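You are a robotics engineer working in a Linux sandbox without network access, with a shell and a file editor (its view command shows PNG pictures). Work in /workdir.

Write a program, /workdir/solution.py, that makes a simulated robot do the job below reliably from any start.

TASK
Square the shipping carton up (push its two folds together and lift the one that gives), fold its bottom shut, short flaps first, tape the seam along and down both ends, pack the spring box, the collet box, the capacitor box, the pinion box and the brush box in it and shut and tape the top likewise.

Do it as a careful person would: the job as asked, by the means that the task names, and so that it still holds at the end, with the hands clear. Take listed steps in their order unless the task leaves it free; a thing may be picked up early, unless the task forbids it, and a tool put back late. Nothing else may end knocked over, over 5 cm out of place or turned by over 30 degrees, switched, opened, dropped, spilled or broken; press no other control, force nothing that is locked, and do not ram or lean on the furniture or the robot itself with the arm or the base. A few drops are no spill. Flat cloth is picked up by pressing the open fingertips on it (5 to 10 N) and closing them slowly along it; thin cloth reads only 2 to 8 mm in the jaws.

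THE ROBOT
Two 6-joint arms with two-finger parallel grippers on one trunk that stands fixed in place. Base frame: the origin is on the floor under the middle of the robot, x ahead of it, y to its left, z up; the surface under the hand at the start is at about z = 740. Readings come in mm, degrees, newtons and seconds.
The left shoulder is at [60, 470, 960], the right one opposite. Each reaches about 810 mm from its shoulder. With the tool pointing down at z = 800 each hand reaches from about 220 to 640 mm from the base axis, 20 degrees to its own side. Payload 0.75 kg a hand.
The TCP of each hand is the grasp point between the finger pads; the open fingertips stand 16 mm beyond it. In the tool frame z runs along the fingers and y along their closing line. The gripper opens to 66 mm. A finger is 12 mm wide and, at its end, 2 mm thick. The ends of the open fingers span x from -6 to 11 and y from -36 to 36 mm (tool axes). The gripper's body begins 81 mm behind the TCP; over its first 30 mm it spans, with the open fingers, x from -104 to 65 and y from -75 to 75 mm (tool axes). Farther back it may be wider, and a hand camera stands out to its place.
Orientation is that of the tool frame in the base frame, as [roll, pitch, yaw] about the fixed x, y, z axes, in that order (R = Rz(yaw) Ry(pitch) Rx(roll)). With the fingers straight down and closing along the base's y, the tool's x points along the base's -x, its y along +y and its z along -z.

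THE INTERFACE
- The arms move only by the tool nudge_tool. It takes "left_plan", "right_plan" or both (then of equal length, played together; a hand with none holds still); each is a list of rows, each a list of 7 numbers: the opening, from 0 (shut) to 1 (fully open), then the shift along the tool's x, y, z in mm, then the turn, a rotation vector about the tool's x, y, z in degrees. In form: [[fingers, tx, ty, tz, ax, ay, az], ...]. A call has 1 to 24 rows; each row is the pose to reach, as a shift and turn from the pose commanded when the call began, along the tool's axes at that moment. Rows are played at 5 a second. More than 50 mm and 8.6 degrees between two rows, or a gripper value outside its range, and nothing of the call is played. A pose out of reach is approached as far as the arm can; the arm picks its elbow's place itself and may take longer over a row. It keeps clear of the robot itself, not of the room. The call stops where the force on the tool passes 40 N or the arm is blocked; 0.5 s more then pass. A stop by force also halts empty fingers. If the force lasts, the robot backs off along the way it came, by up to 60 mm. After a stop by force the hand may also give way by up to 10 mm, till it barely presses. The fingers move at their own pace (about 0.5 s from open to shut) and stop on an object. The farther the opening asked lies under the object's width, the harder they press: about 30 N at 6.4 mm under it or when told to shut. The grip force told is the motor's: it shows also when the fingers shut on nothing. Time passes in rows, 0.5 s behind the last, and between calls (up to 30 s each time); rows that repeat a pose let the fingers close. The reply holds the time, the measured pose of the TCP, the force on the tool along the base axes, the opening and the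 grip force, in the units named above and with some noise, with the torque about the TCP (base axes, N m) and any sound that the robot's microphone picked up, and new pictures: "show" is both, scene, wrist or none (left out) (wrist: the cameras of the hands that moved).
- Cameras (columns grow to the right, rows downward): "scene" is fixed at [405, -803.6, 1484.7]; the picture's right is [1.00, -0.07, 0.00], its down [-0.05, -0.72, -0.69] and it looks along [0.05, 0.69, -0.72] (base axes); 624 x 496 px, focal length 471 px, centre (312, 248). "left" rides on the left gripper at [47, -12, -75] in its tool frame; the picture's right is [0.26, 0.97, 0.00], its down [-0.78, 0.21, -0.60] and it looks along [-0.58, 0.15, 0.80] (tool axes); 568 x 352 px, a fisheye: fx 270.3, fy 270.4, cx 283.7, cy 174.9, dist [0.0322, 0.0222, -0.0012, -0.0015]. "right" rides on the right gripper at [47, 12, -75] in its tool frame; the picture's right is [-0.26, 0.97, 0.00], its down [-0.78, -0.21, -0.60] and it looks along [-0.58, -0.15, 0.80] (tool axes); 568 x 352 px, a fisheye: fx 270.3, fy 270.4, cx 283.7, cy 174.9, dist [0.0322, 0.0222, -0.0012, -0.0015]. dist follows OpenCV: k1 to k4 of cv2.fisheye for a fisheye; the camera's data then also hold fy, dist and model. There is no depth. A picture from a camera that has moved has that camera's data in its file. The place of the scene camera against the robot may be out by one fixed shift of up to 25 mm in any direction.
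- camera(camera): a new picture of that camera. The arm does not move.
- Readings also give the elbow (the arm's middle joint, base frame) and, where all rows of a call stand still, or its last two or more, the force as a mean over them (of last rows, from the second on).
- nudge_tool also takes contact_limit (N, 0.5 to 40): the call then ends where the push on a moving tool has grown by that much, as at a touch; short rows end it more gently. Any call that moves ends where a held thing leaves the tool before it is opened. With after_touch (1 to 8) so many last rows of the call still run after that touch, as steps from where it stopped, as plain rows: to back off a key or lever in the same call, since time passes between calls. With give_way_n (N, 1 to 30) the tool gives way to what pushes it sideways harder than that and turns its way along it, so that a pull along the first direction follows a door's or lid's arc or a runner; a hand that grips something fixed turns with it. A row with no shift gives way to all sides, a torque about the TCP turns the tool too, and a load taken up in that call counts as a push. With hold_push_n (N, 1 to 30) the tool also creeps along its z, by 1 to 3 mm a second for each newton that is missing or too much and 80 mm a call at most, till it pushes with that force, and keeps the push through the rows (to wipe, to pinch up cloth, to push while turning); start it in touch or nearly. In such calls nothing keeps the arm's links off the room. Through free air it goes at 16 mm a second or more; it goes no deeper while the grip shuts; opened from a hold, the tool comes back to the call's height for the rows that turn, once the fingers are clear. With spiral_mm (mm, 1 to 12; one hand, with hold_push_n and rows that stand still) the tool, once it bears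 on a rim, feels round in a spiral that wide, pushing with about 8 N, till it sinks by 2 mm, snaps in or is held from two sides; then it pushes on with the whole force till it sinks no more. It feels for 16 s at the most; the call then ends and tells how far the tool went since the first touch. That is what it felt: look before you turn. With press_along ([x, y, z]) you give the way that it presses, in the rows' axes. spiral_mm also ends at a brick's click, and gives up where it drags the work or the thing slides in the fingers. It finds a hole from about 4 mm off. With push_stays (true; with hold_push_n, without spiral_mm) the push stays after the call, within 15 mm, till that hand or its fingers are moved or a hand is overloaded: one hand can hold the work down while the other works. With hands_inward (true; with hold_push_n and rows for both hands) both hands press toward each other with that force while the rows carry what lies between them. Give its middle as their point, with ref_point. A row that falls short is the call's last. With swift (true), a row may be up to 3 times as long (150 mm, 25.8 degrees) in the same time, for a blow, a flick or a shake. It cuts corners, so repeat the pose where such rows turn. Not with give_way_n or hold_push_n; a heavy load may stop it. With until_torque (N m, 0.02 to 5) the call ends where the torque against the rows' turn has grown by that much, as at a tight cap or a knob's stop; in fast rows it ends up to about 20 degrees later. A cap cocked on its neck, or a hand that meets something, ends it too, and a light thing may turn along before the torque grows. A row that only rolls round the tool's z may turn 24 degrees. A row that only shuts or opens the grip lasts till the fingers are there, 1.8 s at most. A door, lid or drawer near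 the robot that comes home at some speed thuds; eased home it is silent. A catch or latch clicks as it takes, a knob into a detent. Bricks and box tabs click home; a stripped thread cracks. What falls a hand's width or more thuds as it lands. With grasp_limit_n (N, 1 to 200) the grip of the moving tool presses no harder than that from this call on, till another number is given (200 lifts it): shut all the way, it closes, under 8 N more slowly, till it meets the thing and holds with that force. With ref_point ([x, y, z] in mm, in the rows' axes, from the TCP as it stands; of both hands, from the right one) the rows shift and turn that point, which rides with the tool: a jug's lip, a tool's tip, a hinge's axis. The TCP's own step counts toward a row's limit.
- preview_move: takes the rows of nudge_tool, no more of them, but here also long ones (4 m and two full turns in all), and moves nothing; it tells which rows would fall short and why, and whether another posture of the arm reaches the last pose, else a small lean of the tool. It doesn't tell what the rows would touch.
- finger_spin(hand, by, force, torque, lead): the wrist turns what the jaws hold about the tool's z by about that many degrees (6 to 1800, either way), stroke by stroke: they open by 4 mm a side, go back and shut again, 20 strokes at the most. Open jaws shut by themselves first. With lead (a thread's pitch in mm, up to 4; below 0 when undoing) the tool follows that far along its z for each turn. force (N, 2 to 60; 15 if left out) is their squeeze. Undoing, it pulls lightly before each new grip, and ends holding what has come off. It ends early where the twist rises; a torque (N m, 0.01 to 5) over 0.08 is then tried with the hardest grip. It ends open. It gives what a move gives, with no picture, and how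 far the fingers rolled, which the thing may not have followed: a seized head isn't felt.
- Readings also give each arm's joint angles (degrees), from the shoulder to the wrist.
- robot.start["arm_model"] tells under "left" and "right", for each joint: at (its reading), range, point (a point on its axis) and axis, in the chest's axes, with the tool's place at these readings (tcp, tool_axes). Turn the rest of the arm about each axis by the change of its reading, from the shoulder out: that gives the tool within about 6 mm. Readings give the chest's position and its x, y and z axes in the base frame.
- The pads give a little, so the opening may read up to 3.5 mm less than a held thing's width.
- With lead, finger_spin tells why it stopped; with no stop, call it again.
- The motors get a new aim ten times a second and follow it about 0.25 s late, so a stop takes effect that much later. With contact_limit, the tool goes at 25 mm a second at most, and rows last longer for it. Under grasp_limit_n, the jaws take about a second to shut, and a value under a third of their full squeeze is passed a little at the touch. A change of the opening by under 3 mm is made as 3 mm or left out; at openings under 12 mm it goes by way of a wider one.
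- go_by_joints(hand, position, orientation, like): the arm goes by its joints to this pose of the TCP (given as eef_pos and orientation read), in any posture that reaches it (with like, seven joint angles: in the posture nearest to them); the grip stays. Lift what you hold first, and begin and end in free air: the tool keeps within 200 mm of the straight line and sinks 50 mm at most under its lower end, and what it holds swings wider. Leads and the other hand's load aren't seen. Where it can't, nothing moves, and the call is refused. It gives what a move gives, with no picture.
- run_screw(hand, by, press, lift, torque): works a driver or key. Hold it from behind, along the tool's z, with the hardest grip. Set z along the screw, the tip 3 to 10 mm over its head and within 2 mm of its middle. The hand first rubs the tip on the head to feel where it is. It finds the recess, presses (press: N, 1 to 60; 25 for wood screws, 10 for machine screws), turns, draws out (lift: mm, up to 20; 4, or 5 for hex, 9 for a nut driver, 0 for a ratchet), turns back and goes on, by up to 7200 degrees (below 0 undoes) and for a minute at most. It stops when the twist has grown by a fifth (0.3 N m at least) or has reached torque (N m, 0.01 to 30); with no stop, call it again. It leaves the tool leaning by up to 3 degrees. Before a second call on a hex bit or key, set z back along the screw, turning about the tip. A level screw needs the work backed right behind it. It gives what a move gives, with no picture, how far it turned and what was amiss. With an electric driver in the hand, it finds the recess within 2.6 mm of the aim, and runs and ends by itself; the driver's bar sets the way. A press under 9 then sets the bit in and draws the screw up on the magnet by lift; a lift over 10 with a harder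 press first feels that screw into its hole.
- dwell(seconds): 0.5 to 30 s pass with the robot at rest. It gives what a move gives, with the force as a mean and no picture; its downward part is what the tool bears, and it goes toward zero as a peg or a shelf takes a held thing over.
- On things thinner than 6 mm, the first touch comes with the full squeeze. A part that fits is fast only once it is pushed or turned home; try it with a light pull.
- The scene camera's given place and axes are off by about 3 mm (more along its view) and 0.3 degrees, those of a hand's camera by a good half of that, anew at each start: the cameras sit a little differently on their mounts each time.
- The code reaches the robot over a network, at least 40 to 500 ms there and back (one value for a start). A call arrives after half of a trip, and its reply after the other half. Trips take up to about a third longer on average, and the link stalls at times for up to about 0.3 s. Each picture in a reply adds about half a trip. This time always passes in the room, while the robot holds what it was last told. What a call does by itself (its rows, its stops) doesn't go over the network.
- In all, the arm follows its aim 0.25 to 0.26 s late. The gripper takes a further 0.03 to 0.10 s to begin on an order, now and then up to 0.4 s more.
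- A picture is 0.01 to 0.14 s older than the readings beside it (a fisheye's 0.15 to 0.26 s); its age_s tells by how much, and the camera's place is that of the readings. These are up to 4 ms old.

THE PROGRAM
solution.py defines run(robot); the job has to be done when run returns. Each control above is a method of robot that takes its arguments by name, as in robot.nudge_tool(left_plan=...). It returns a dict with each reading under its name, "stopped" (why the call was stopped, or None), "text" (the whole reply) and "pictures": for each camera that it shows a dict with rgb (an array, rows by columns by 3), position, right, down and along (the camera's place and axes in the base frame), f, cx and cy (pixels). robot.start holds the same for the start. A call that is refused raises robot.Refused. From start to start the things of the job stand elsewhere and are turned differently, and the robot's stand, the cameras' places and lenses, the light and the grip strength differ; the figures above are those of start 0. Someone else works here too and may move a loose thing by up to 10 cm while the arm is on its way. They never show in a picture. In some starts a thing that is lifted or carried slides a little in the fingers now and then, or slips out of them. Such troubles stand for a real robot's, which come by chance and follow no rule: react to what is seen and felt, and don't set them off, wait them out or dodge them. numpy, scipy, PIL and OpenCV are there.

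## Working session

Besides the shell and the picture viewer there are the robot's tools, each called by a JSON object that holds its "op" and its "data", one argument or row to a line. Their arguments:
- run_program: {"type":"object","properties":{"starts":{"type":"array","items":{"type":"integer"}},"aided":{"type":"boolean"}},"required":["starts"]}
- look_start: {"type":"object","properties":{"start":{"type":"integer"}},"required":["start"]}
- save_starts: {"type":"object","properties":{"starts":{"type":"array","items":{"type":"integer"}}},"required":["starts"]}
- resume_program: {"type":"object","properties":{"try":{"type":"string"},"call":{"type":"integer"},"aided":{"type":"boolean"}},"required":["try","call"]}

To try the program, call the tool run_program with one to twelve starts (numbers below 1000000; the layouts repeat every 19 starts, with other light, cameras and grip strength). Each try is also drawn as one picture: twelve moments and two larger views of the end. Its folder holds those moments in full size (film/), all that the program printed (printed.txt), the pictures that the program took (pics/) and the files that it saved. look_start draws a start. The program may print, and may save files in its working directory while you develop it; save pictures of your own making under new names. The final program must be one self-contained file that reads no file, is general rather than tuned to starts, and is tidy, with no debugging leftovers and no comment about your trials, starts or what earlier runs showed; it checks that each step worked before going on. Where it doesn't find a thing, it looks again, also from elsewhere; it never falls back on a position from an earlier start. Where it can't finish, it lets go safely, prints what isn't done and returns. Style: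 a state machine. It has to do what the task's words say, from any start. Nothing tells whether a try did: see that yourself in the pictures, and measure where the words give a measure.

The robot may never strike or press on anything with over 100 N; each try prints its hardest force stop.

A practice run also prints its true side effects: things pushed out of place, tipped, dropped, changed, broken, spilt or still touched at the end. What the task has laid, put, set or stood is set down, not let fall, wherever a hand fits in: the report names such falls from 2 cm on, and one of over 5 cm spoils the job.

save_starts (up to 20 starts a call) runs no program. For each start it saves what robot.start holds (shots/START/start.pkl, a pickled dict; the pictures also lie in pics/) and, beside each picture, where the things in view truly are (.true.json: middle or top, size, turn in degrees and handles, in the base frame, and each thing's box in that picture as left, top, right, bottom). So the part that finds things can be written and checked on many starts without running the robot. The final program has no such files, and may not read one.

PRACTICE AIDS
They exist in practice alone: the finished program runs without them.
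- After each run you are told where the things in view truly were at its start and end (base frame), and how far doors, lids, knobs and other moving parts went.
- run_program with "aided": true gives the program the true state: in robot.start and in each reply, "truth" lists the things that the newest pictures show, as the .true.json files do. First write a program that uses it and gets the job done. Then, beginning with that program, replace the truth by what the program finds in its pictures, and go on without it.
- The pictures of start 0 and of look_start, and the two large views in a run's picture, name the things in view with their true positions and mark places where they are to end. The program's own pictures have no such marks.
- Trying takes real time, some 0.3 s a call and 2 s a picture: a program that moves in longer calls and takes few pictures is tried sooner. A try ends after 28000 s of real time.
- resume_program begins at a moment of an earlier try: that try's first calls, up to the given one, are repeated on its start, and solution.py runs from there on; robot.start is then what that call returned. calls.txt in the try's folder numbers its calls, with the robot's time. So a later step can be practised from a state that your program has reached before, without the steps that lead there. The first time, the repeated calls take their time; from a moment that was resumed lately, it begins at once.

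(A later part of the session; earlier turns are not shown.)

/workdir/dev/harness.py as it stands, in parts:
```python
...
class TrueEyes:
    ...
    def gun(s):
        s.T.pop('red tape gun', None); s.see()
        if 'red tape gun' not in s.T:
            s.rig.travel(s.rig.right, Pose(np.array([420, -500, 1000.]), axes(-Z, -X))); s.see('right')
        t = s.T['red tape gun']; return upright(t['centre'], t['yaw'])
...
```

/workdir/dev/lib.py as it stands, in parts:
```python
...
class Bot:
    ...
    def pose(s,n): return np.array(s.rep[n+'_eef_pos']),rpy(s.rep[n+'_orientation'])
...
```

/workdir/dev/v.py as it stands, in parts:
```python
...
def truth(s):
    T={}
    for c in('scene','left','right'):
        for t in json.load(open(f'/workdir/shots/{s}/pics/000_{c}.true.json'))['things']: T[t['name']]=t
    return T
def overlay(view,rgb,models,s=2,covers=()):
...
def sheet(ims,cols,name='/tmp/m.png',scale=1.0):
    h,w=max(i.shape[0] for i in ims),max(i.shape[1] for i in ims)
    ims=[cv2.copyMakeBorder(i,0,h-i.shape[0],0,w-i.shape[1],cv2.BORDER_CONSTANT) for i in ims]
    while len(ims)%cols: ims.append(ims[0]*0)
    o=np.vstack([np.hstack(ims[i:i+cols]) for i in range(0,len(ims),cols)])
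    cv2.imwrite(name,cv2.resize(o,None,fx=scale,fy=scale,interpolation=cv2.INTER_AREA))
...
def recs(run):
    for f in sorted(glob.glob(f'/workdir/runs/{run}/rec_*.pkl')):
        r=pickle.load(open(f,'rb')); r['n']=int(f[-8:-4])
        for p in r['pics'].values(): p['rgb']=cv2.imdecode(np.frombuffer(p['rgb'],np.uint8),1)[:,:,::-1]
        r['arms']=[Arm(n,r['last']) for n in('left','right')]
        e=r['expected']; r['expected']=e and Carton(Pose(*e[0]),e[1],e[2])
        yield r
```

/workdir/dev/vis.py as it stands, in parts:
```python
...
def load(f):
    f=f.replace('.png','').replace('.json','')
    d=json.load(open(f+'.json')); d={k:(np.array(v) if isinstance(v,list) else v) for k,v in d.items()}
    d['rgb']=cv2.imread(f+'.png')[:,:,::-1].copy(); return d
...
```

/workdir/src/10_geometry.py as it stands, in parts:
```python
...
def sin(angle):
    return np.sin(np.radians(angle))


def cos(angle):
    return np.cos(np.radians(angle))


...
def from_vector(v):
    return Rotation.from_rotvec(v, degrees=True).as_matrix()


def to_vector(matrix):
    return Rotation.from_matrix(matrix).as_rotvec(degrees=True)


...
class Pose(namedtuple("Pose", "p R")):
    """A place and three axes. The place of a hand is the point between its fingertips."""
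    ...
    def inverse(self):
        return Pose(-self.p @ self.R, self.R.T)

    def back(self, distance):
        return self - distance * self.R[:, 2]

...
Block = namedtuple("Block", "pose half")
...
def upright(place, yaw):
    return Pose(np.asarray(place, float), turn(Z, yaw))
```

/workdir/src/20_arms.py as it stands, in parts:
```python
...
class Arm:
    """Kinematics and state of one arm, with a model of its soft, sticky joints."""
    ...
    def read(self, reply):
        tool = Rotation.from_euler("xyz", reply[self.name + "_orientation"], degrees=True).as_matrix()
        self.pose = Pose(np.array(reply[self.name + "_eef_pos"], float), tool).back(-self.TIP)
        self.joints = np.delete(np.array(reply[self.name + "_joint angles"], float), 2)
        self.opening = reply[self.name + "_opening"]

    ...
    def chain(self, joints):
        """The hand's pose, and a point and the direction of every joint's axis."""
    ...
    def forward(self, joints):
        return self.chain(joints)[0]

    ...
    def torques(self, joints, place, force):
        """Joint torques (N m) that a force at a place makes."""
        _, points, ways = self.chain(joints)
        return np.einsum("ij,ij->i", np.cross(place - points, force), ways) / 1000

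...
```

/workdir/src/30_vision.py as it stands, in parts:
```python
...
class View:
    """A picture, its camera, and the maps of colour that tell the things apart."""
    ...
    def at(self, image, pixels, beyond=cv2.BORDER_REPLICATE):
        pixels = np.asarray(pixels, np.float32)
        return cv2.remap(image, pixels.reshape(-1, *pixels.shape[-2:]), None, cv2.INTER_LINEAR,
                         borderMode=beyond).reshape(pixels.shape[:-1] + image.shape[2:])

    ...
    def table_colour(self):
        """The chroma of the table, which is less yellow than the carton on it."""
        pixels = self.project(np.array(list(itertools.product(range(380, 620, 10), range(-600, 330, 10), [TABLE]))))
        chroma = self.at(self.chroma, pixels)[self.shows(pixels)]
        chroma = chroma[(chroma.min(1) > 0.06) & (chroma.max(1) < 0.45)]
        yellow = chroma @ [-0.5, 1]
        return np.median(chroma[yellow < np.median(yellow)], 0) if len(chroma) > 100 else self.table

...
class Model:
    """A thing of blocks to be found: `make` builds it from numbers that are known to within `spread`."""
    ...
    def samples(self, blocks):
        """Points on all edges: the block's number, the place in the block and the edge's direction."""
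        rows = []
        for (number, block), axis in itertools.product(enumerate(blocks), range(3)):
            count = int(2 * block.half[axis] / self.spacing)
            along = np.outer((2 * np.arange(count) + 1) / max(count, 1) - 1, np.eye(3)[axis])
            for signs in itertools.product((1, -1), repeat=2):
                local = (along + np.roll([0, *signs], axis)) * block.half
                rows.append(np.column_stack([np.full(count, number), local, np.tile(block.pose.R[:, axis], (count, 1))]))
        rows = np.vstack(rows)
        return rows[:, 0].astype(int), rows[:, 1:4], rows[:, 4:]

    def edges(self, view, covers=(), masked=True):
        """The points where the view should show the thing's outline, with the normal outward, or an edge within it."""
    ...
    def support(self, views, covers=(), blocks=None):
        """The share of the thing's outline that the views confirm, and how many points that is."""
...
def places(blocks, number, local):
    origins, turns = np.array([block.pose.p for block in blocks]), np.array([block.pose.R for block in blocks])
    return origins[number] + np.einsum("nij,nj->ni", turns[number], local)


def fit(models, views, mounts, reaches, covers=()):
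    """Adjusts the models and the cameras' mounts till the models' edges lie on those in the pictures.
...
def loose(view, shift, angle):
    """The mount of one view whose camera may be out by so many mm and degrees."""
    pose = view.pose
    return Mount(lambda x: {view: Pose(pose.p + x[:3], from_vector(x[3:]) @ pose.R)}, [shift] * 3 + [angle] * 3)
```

View /tmp/m.png

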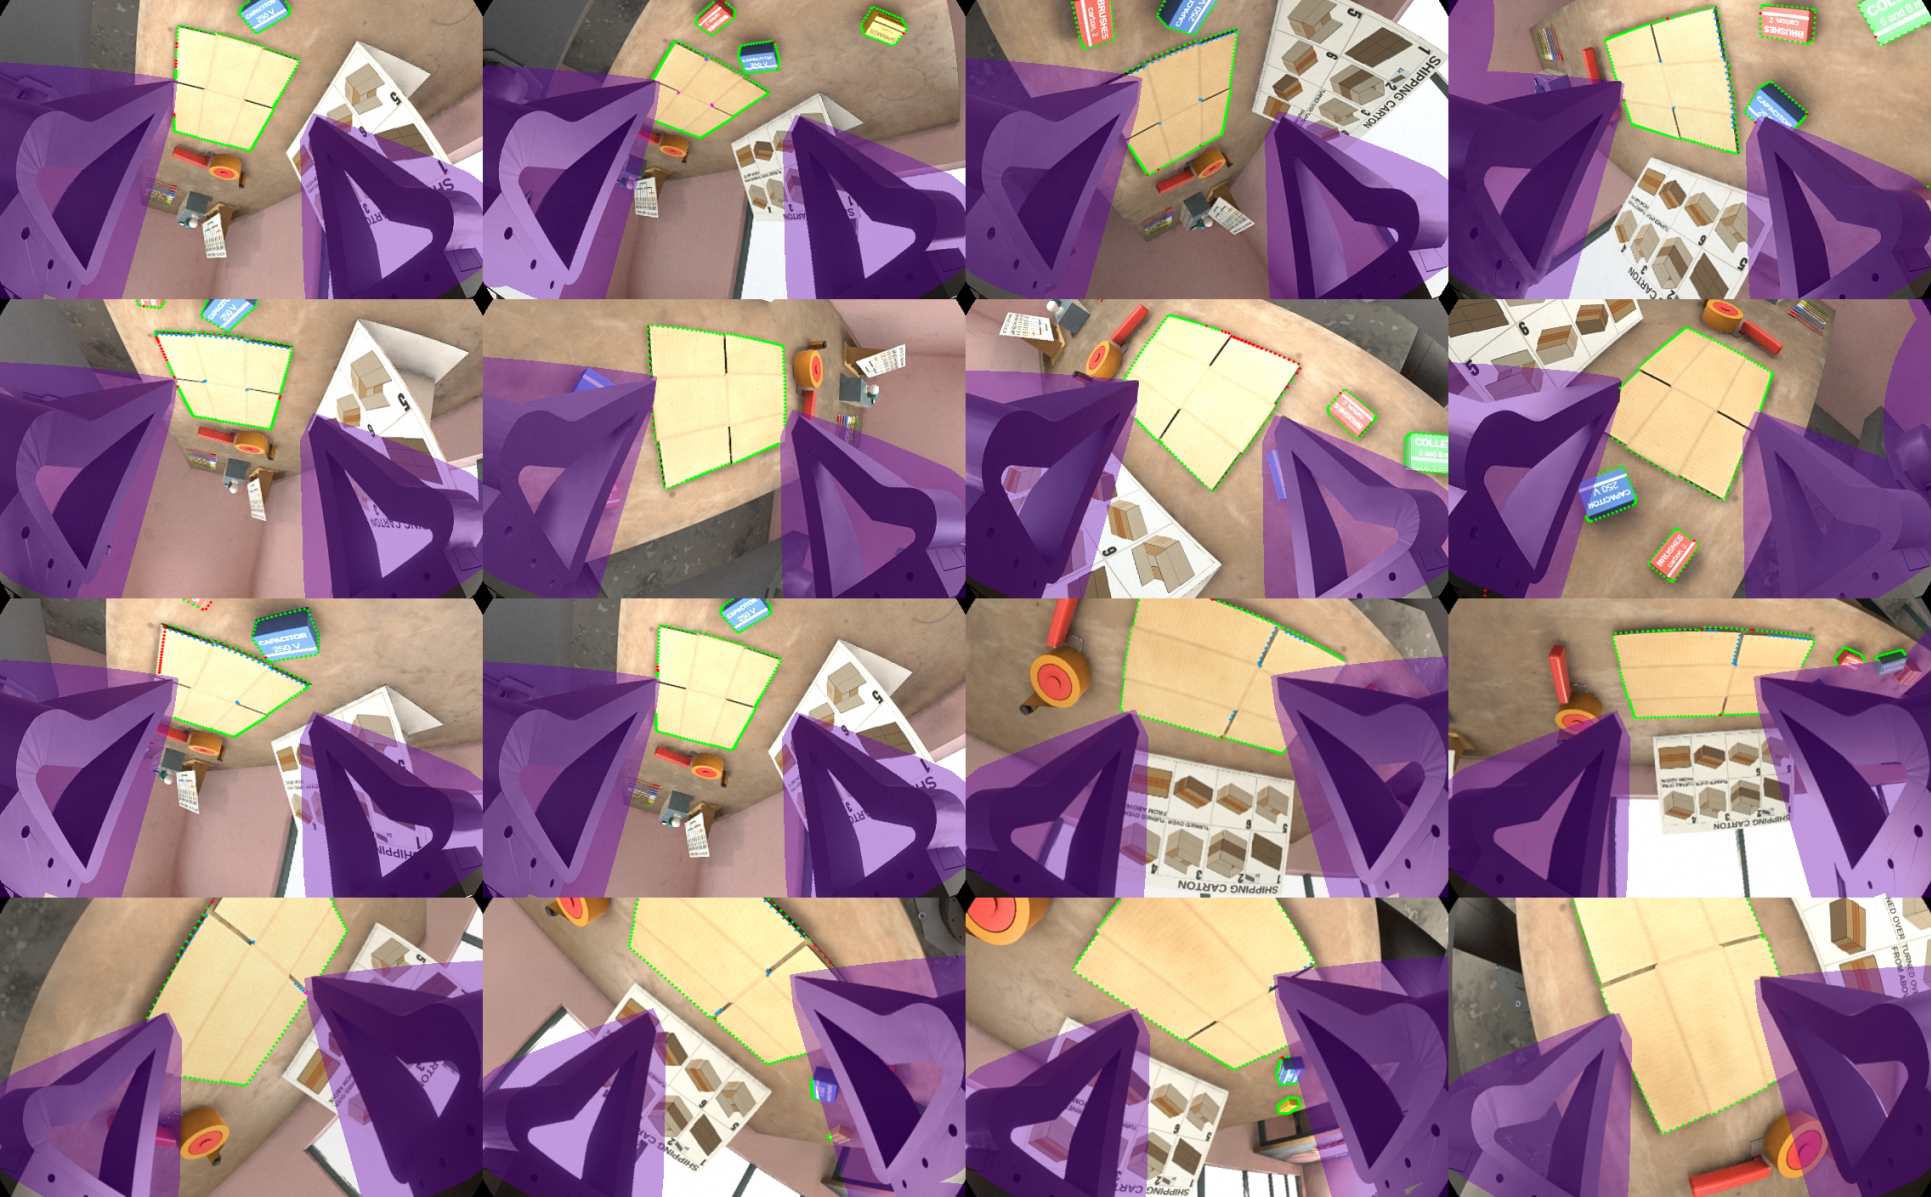

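```bash
cd /workdir; cat > /tmp/t3.py <<'E'
exec(open('/workdir/dev/v.py').read())
out=pickle.load(open('/tmp/cal.pkl','rb')); st=pickle.load(open('/workdir/shots/0/start.pkl','rb'))
def grav(a,q):
    hand,points,ways=a.chain(q)
    W=[((points[2]+points[3])/2,8.8,3),(hand.back(156).p,7.8,6),((points[1]+points[2])/2,7.8,2)]
    return sum(a.torques(q,p,-w*Z)*(np.arange(6)<c) for p,w,c in W)
for (s,n),rows in out.items():
    if n=='scene': continue
    a=Arm(n,st); rows=[r for r in rows if r[5]>0.88]
    for mode in('q','q+cam','q+base','q+cam+g'):
        def res(x):
            o=[]
            for q,hand,c0,c1,aim,_ in rows:
                c0,c1=Pose(*c0),Pose(*c1); dq=x[:6]+(x[12:18]*grav(a,q) if '+g' in mode else 0)
                c=a.forward(q+dq)@a.forward(q).inverse()@c0
                if 'cam' in mode: c=c@Pose(x[6:9],from_vector(x[9:12]))
                if 'base' in mode: c=Pose(a.shoulder+x[6:9],from_vector(x[9:12]))@Pose(-a.shoulder,np.eye(3))@c
                P=c1.at([0,0,150]); o.append(np.r_[(c@c1.inverse()).at(P)-P,to_vector(c.R@c1.R.T)*3])
            return np.r_[np.ravel(o),x/np.r_[[3]*6,[2]*3,[0.3]*3,[0.05,0.1,0.2,1,1,1]]*1.0]
        r=optimize.least_squares(res,np.zeros(18)); e=r.fun[:-18].reshape(-1,6)
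        print(s,n[0],f'{mode:8s}','dq',r.x[:6],'x',r.x[6:12] if mode!='q' else '',r.x[12:]*10 if '+g' in mode else '','rms mm',np.sqrt((e[:,:3]**2).mean(0)),'deg',np.sqrt((e[:,3:]**2).mean(0))/3)
E
python /tmp/t3.py
```

```text
0 l q        dq [-1.2  0.5 -0.6  2.6  1.1  4.2] x   rms mm [2.2 1.1 2.1] deg [0.5 0.3 0.4]
0 l q+cam    dq [-1.3  0.8 -0.8  2.8  1.5  4. ] x [-0.3  1.2 -0.5 -0.5  0.1  0. ]  rms mm [1.8 1.3 1.4] deg [0.5 0.3 0.2]
0 l q+base   dq [-0.8  0.8 -0.8  2.5  1.   4.4] x [ 1.9  3.  -0.9 -0.2  0.1  0. ]  rms mm [2.2 1.  2. ] deg [0.4 0.3 0.2]
0 l q+cam+g  dq [-1.3 -0.1 -0.8  2.9  1.5  3.8] x [-0.3  1.   0.4 -0.4  0.2  0.1] [-0.   1.1  0.6 -1.6 -2.6  0. ] rms mm [1.8 1.2 1.1] deg [0.4 0.2 0.2]
0 r q        dq [-0.2  0.9 -1.2 -0.5  2.3 -3.6] x   rms mm [1.3 2.  1.3] deg [0.4 0.3 0.2]
0 r q+cam    dq [-0.3  0.8 -1.1 -0.4  2.4 -3.5] x [ 1.   0.6  0.8  0.1 -0.1 -0.1]  rms mm [1.5 1.6 1.3] deg [0.3 0.4 0.2]
0 r q+base   dq [ 0.3  0.3 -0.2 -0.4  2.1 -3.1] x [ 5.1 -1.7  1.1 -0.1 -0.1  0. ]  rms mm [1.2 1.5 0.8] deg [0.3 0.3 0.2]
0 r q+cam+g  dq [-0.3  1.3 -1.1 -0.5  2.3 -3.5] x [ 1.2  0.7  0.4  0.  -0.1 -0.1] [-0.  -0.9 -0.3 -7.9  2.5  0. ] rms mm [1.3 1.6 0.9] deg [0.3 0.4 0.2]
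13 l q        dq [-1.   0.2 -0.6  2.6  1.6  2.8] x   rms mm [1.1 1.1 1.2] deg [0.4 0.3 0.3]
13 l q+cam    dq [-1.1  0.1 -0.4  2.7  1.6  2.7] x [ 0.9  0.1  0.9 -0.1 -0.1 -0.1]  rms mm [0.7 1.  1.3] deg [0.4 0.3 0.3]
13 l q+base   dq [-0.7  0.1 -0.6  2.5  1.5  2.9] x [ 2.   2.2 -1.6 -0.3  0.3  0. ]  rms mm [0.8 0.7 1.1] deg [0.1 0.3 0.1]
13 l q+cam+g  dq [-1.1 -0.3 -0.7  2.7  1.6  2.6] x [ 0.9 -0.   1.1 -0.  -0.  -0.1] [-0.   0.5  1.  -2.2 -1.4  0. ] rms mm [0.8 0.9 1.2] deg [0.4 0.3 0.3]
13 r q        dq [ 0.5 -0.3  0.7 -0.  -2.3 -1.8] x   rms mm [1.4 1.3 2. ] deg [0.3 0.4 0.2]
13 r q+cam    dq [ 0.5 -0.3  0.7 -0.1 -2.4 -1.7] x [-0.4 -0.6 -0.2  0.   0.2  0.1]  rms mm [1.4 1.3 1.9] deg [0.3 0.4 0.3]
13 r q+base   dq [-0.   0.2 -0.2 -0.1 -2.1 -2.3] x [-5.3  1.5 -1.1  0.3  0.3 -0. ]  rms mm [1.2 0.8 1.2] deg [0.2 0.4 0.2]
13 r q+cam+g  dq [ 0.4 -1.2  0.3  0.2 -2.4 -1.9] x [-0.6 -0.6  0.4  0.1  0.1  0.1] [ 0.   1.5  1.5 11.   1.7  0. ] rms mm [1.3 1.3 0.9] deg [0.3 0.4 0.2]
16 l q        dq [-1.7  0.2 -0.2  2.9  1.9 -2.1] x   rms mm [1.2 1.7 1.7] deg [0.7 0.4 0.7]
16 l q+cam    dq [-1.7  0.3 -0.3  3.2  2.1 -2.3] x [ 0.4  0.9 -0.3 -0.1  0.2  0.2]  rms mm [1.3 1.7 1.6] deg [0.7 0.4 0.6]
16 l q+base   dq [-1.1  0.  -0.   2.8  2.  -1.8] x [ 5.4  3.  -1.2 -0.2  0.1  0. ]  rms mm [1.1 1.4 1.8] deg [0.5 0.3 0.3]
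16 l q+cam+g  dq [-1.7  0.4 -0.1  3.2  2.1 -2.3] x [ 0.4  0.7 -0.3 -0.1  0.2  0.2] [ 0.  -0.  -0.8 -0.6  6.4  0. ] rms mm [1.2 1.5 1.4] deg [0.7 0.4 0.6]
16 r q        dq [ 1.4 -0.9  1.5 -2.3 -3.2  0.9] x   rms mm [2.3 2.5 1.9] deg [0.7 0.5 0.5]
16 r q+cam    dq [ 1.5 -0.4  1.3 -2.6 -3.3  1.1] x [ 1.8  3.1 -2.3  0.2  0.   0. ]  rms mm [1.8 1.9 1.2] deg [0.5 0.6 0.4]
16 r q+base   dq [ 0.9  0.1  0.7 -2.  -3.2  0.5] x [-5.4  1.4  2.1 -0.6 -0.3  0. ]  rms mm [1.9 1.9 0.7] deg [0.4 0.5 0.3]
16 r q+cam+g  dq [ 1.4 -1.1  1.9 -2.5 -3.3  1. ] x [ 1.7  3.  -1.5  0.3 -0.  -0. ] [-0.   1.1 -1.2  5.  -1.   0. ] rms mm [1.7 1.9 1. ] deg [0.5 0.5 0.4]
```

```bash
cd /workdir
cat > /tmp/t4.py <<'E'
exec(open('/workdir/dev/v.py').read())
out=pickle.load(open('/tmp/cal.pkl','rb'))
class G(namedtuple('G','pose d')):
    def blocks(s):
        d=s.d; r=54+d[8]
        return [Block(s.pose@upright(np.array([-94,-17,0])+d[:3],0),np.array([60,11,22])+d[3:6])]+[Block(s.pose@upright([42+d[6],8+d[7],d[10]],a),np.array([r*cos(11.25),r*sin(11.25),24+d[9]])) for a in np.arange(0,180,22.5)]
for s in(0,13,16):
    T=truth(s); R=list(recs(f'085_start{s}')); k={}; V=[]
    for r in R: T.update(r['truth'])
    for r in R:
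        (n,p),=r['pics'].items(); v=View(n,p,r['arms']); row=out[s,n][k.get(n,0)]; k[n]=k.get(n,0)+1; v.pose=Pose(*row[3]); v.table=v.table_colour()
        if row[5]>0.9: V.append((v,p['rgb']))
    if 'red tape gun' not in T: print(s,'no gun'); continue
    t=T['red tape gun']; print(t); g=upright(t['centre'],t['yaw'])
    m=Model('gun',lambda x:G(g,x),[5]*11,6); vs=[v for v,_ in V]
    fit([m],vs,[loose(v,1,0.3) for v in vs],[8,5,3,3,3]); print(s,m.x,m.support(vs))
    ims=[]
    for v,rgb in V:
        e=m.edges(v)
        if len(e.block)>50:
            c=(e.pixel.mean(0)*3).astype(int); im=cv2.copyMakeBorder(overlay(v,rgb,[m],3),300,300,300,300,cv2.BORDER_CONSTANT); ims.append((np.ptp(e.pixel,axis=0).sum(),im[c[1]+50:c[1]+550,c[0]+20:c[0]+580]))
    if s==13: sheet([i for _,i in sorted(ims,key=lambda t:-t[0])[:6]],3)
E
python /tmp/t4.py
```

```text
0 no gun
{'name': 'red tape gun', 'centre': [552.0, -537.0, 769.0], 'size': [307.0, 125.0, 58.0], 'yaw': 14.0, 'tilt': 0, 'foot_top_z': [740.0, 798.0], 'handles': [[465.0, -576.0, 769.0]]}
13 [ 8.8  2.2 -2.1  0.   0.   0.  -3.4  0.6  0.   0.  -0.9] (np.float64(0.9050886220697542), 1583)
{'name': 'red tape gun', 'centre': [638.0, -540.0, 769.0], 'size': [307.0, 125.0, 58.0], 'yaw': 2.0, 'tilt': 0, 'foot_top_z': [740.0, 798.0], 'handles': [[545.0, -560.0, 769.0]]}
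16 [10.9 -1.7 -4.8  0.   0.   0.  -2.  -0.8  0.   0.  -1.6] (np.float64(0.9589285714285715), 1611)
```

View /tmp/m.png

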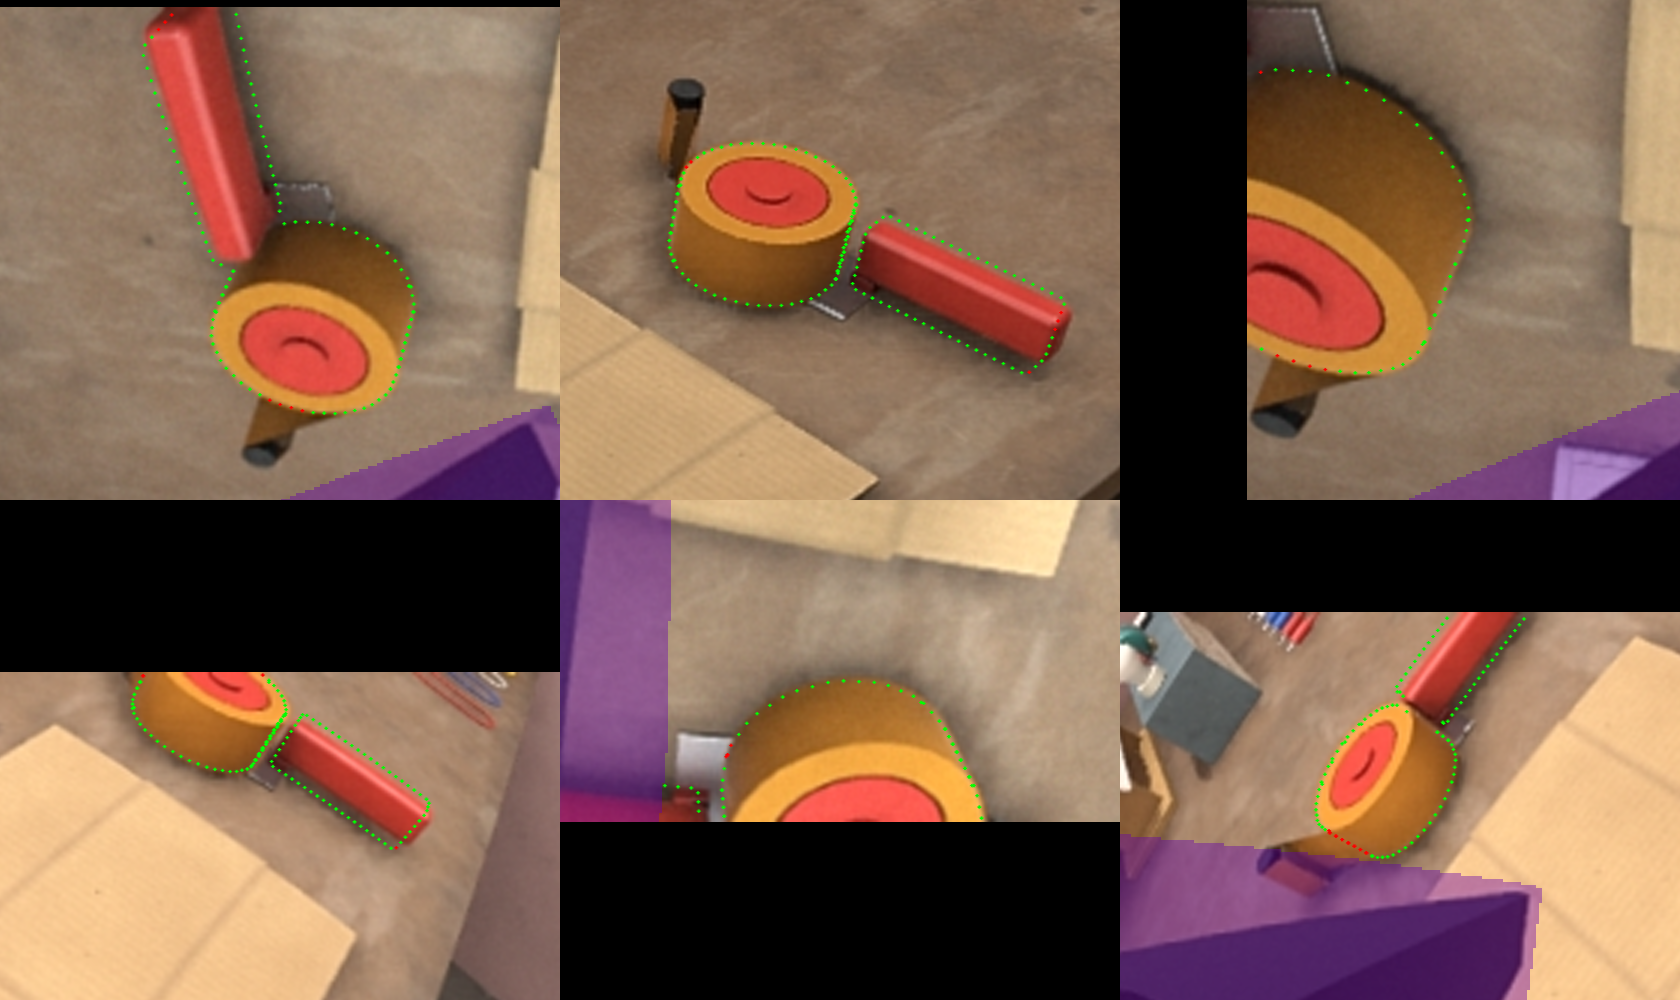

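```bash
cd /workdir; python - <<'E'
s=open('src/30_vision.py').read()
s=s.replace("local = (along + np.roll([0, *signs], axis)) * block.half","local = along + np.roll([0, *signs], axis)")
s=s.replace("turns = np.array([block.pose.p for block in blocks]), np.array([block.pose.R for block in blocks])","turns = np.array([block.pose.p for block in blocks]), np.array([block.pose.R * block.half for block in blocks])")
s=s.replace("the block's number, the place in the block and","the block's number, the place as a share of its half size and")
open('src/30_vision.py','w').write(s)
E
python /tmp/t4.py
```

```text
0 no gun
{'name': 'red tape gun', 'centre': [552.0, -537.0, 769.0], 'size': [307.0, 125.0, 58.0], 'yaw': 14.0, 'tilt': 0, 'foot_top_z': [740.0, 798.0], 'handles': [[465.0, -576.0, 769.0]]}
13 [ 6.5  3.5  1.3  4.7 -1.8 -2.2 -4.2  3.5 -1.2  0.6  1.5] (np.float64(0.9189665296535525), 1565)
{'name': 'red tape gun', 'centre': [638.0, -540.0, 769.0], 'size': [307.0, 125.0, 58.0], 'yaw': 2.0, 'tilt': 0, 'foot_top_z': [740.0, 798.0], 'handles': [[545.0, -560.0, 769.0]]}
16 [ 4.6  2.   1.5  4.9 -0.5 -3.2 -6.4  3.4 -1.6  0.6  2.9] (np.float64(0.9681762545899633), 1582)
```

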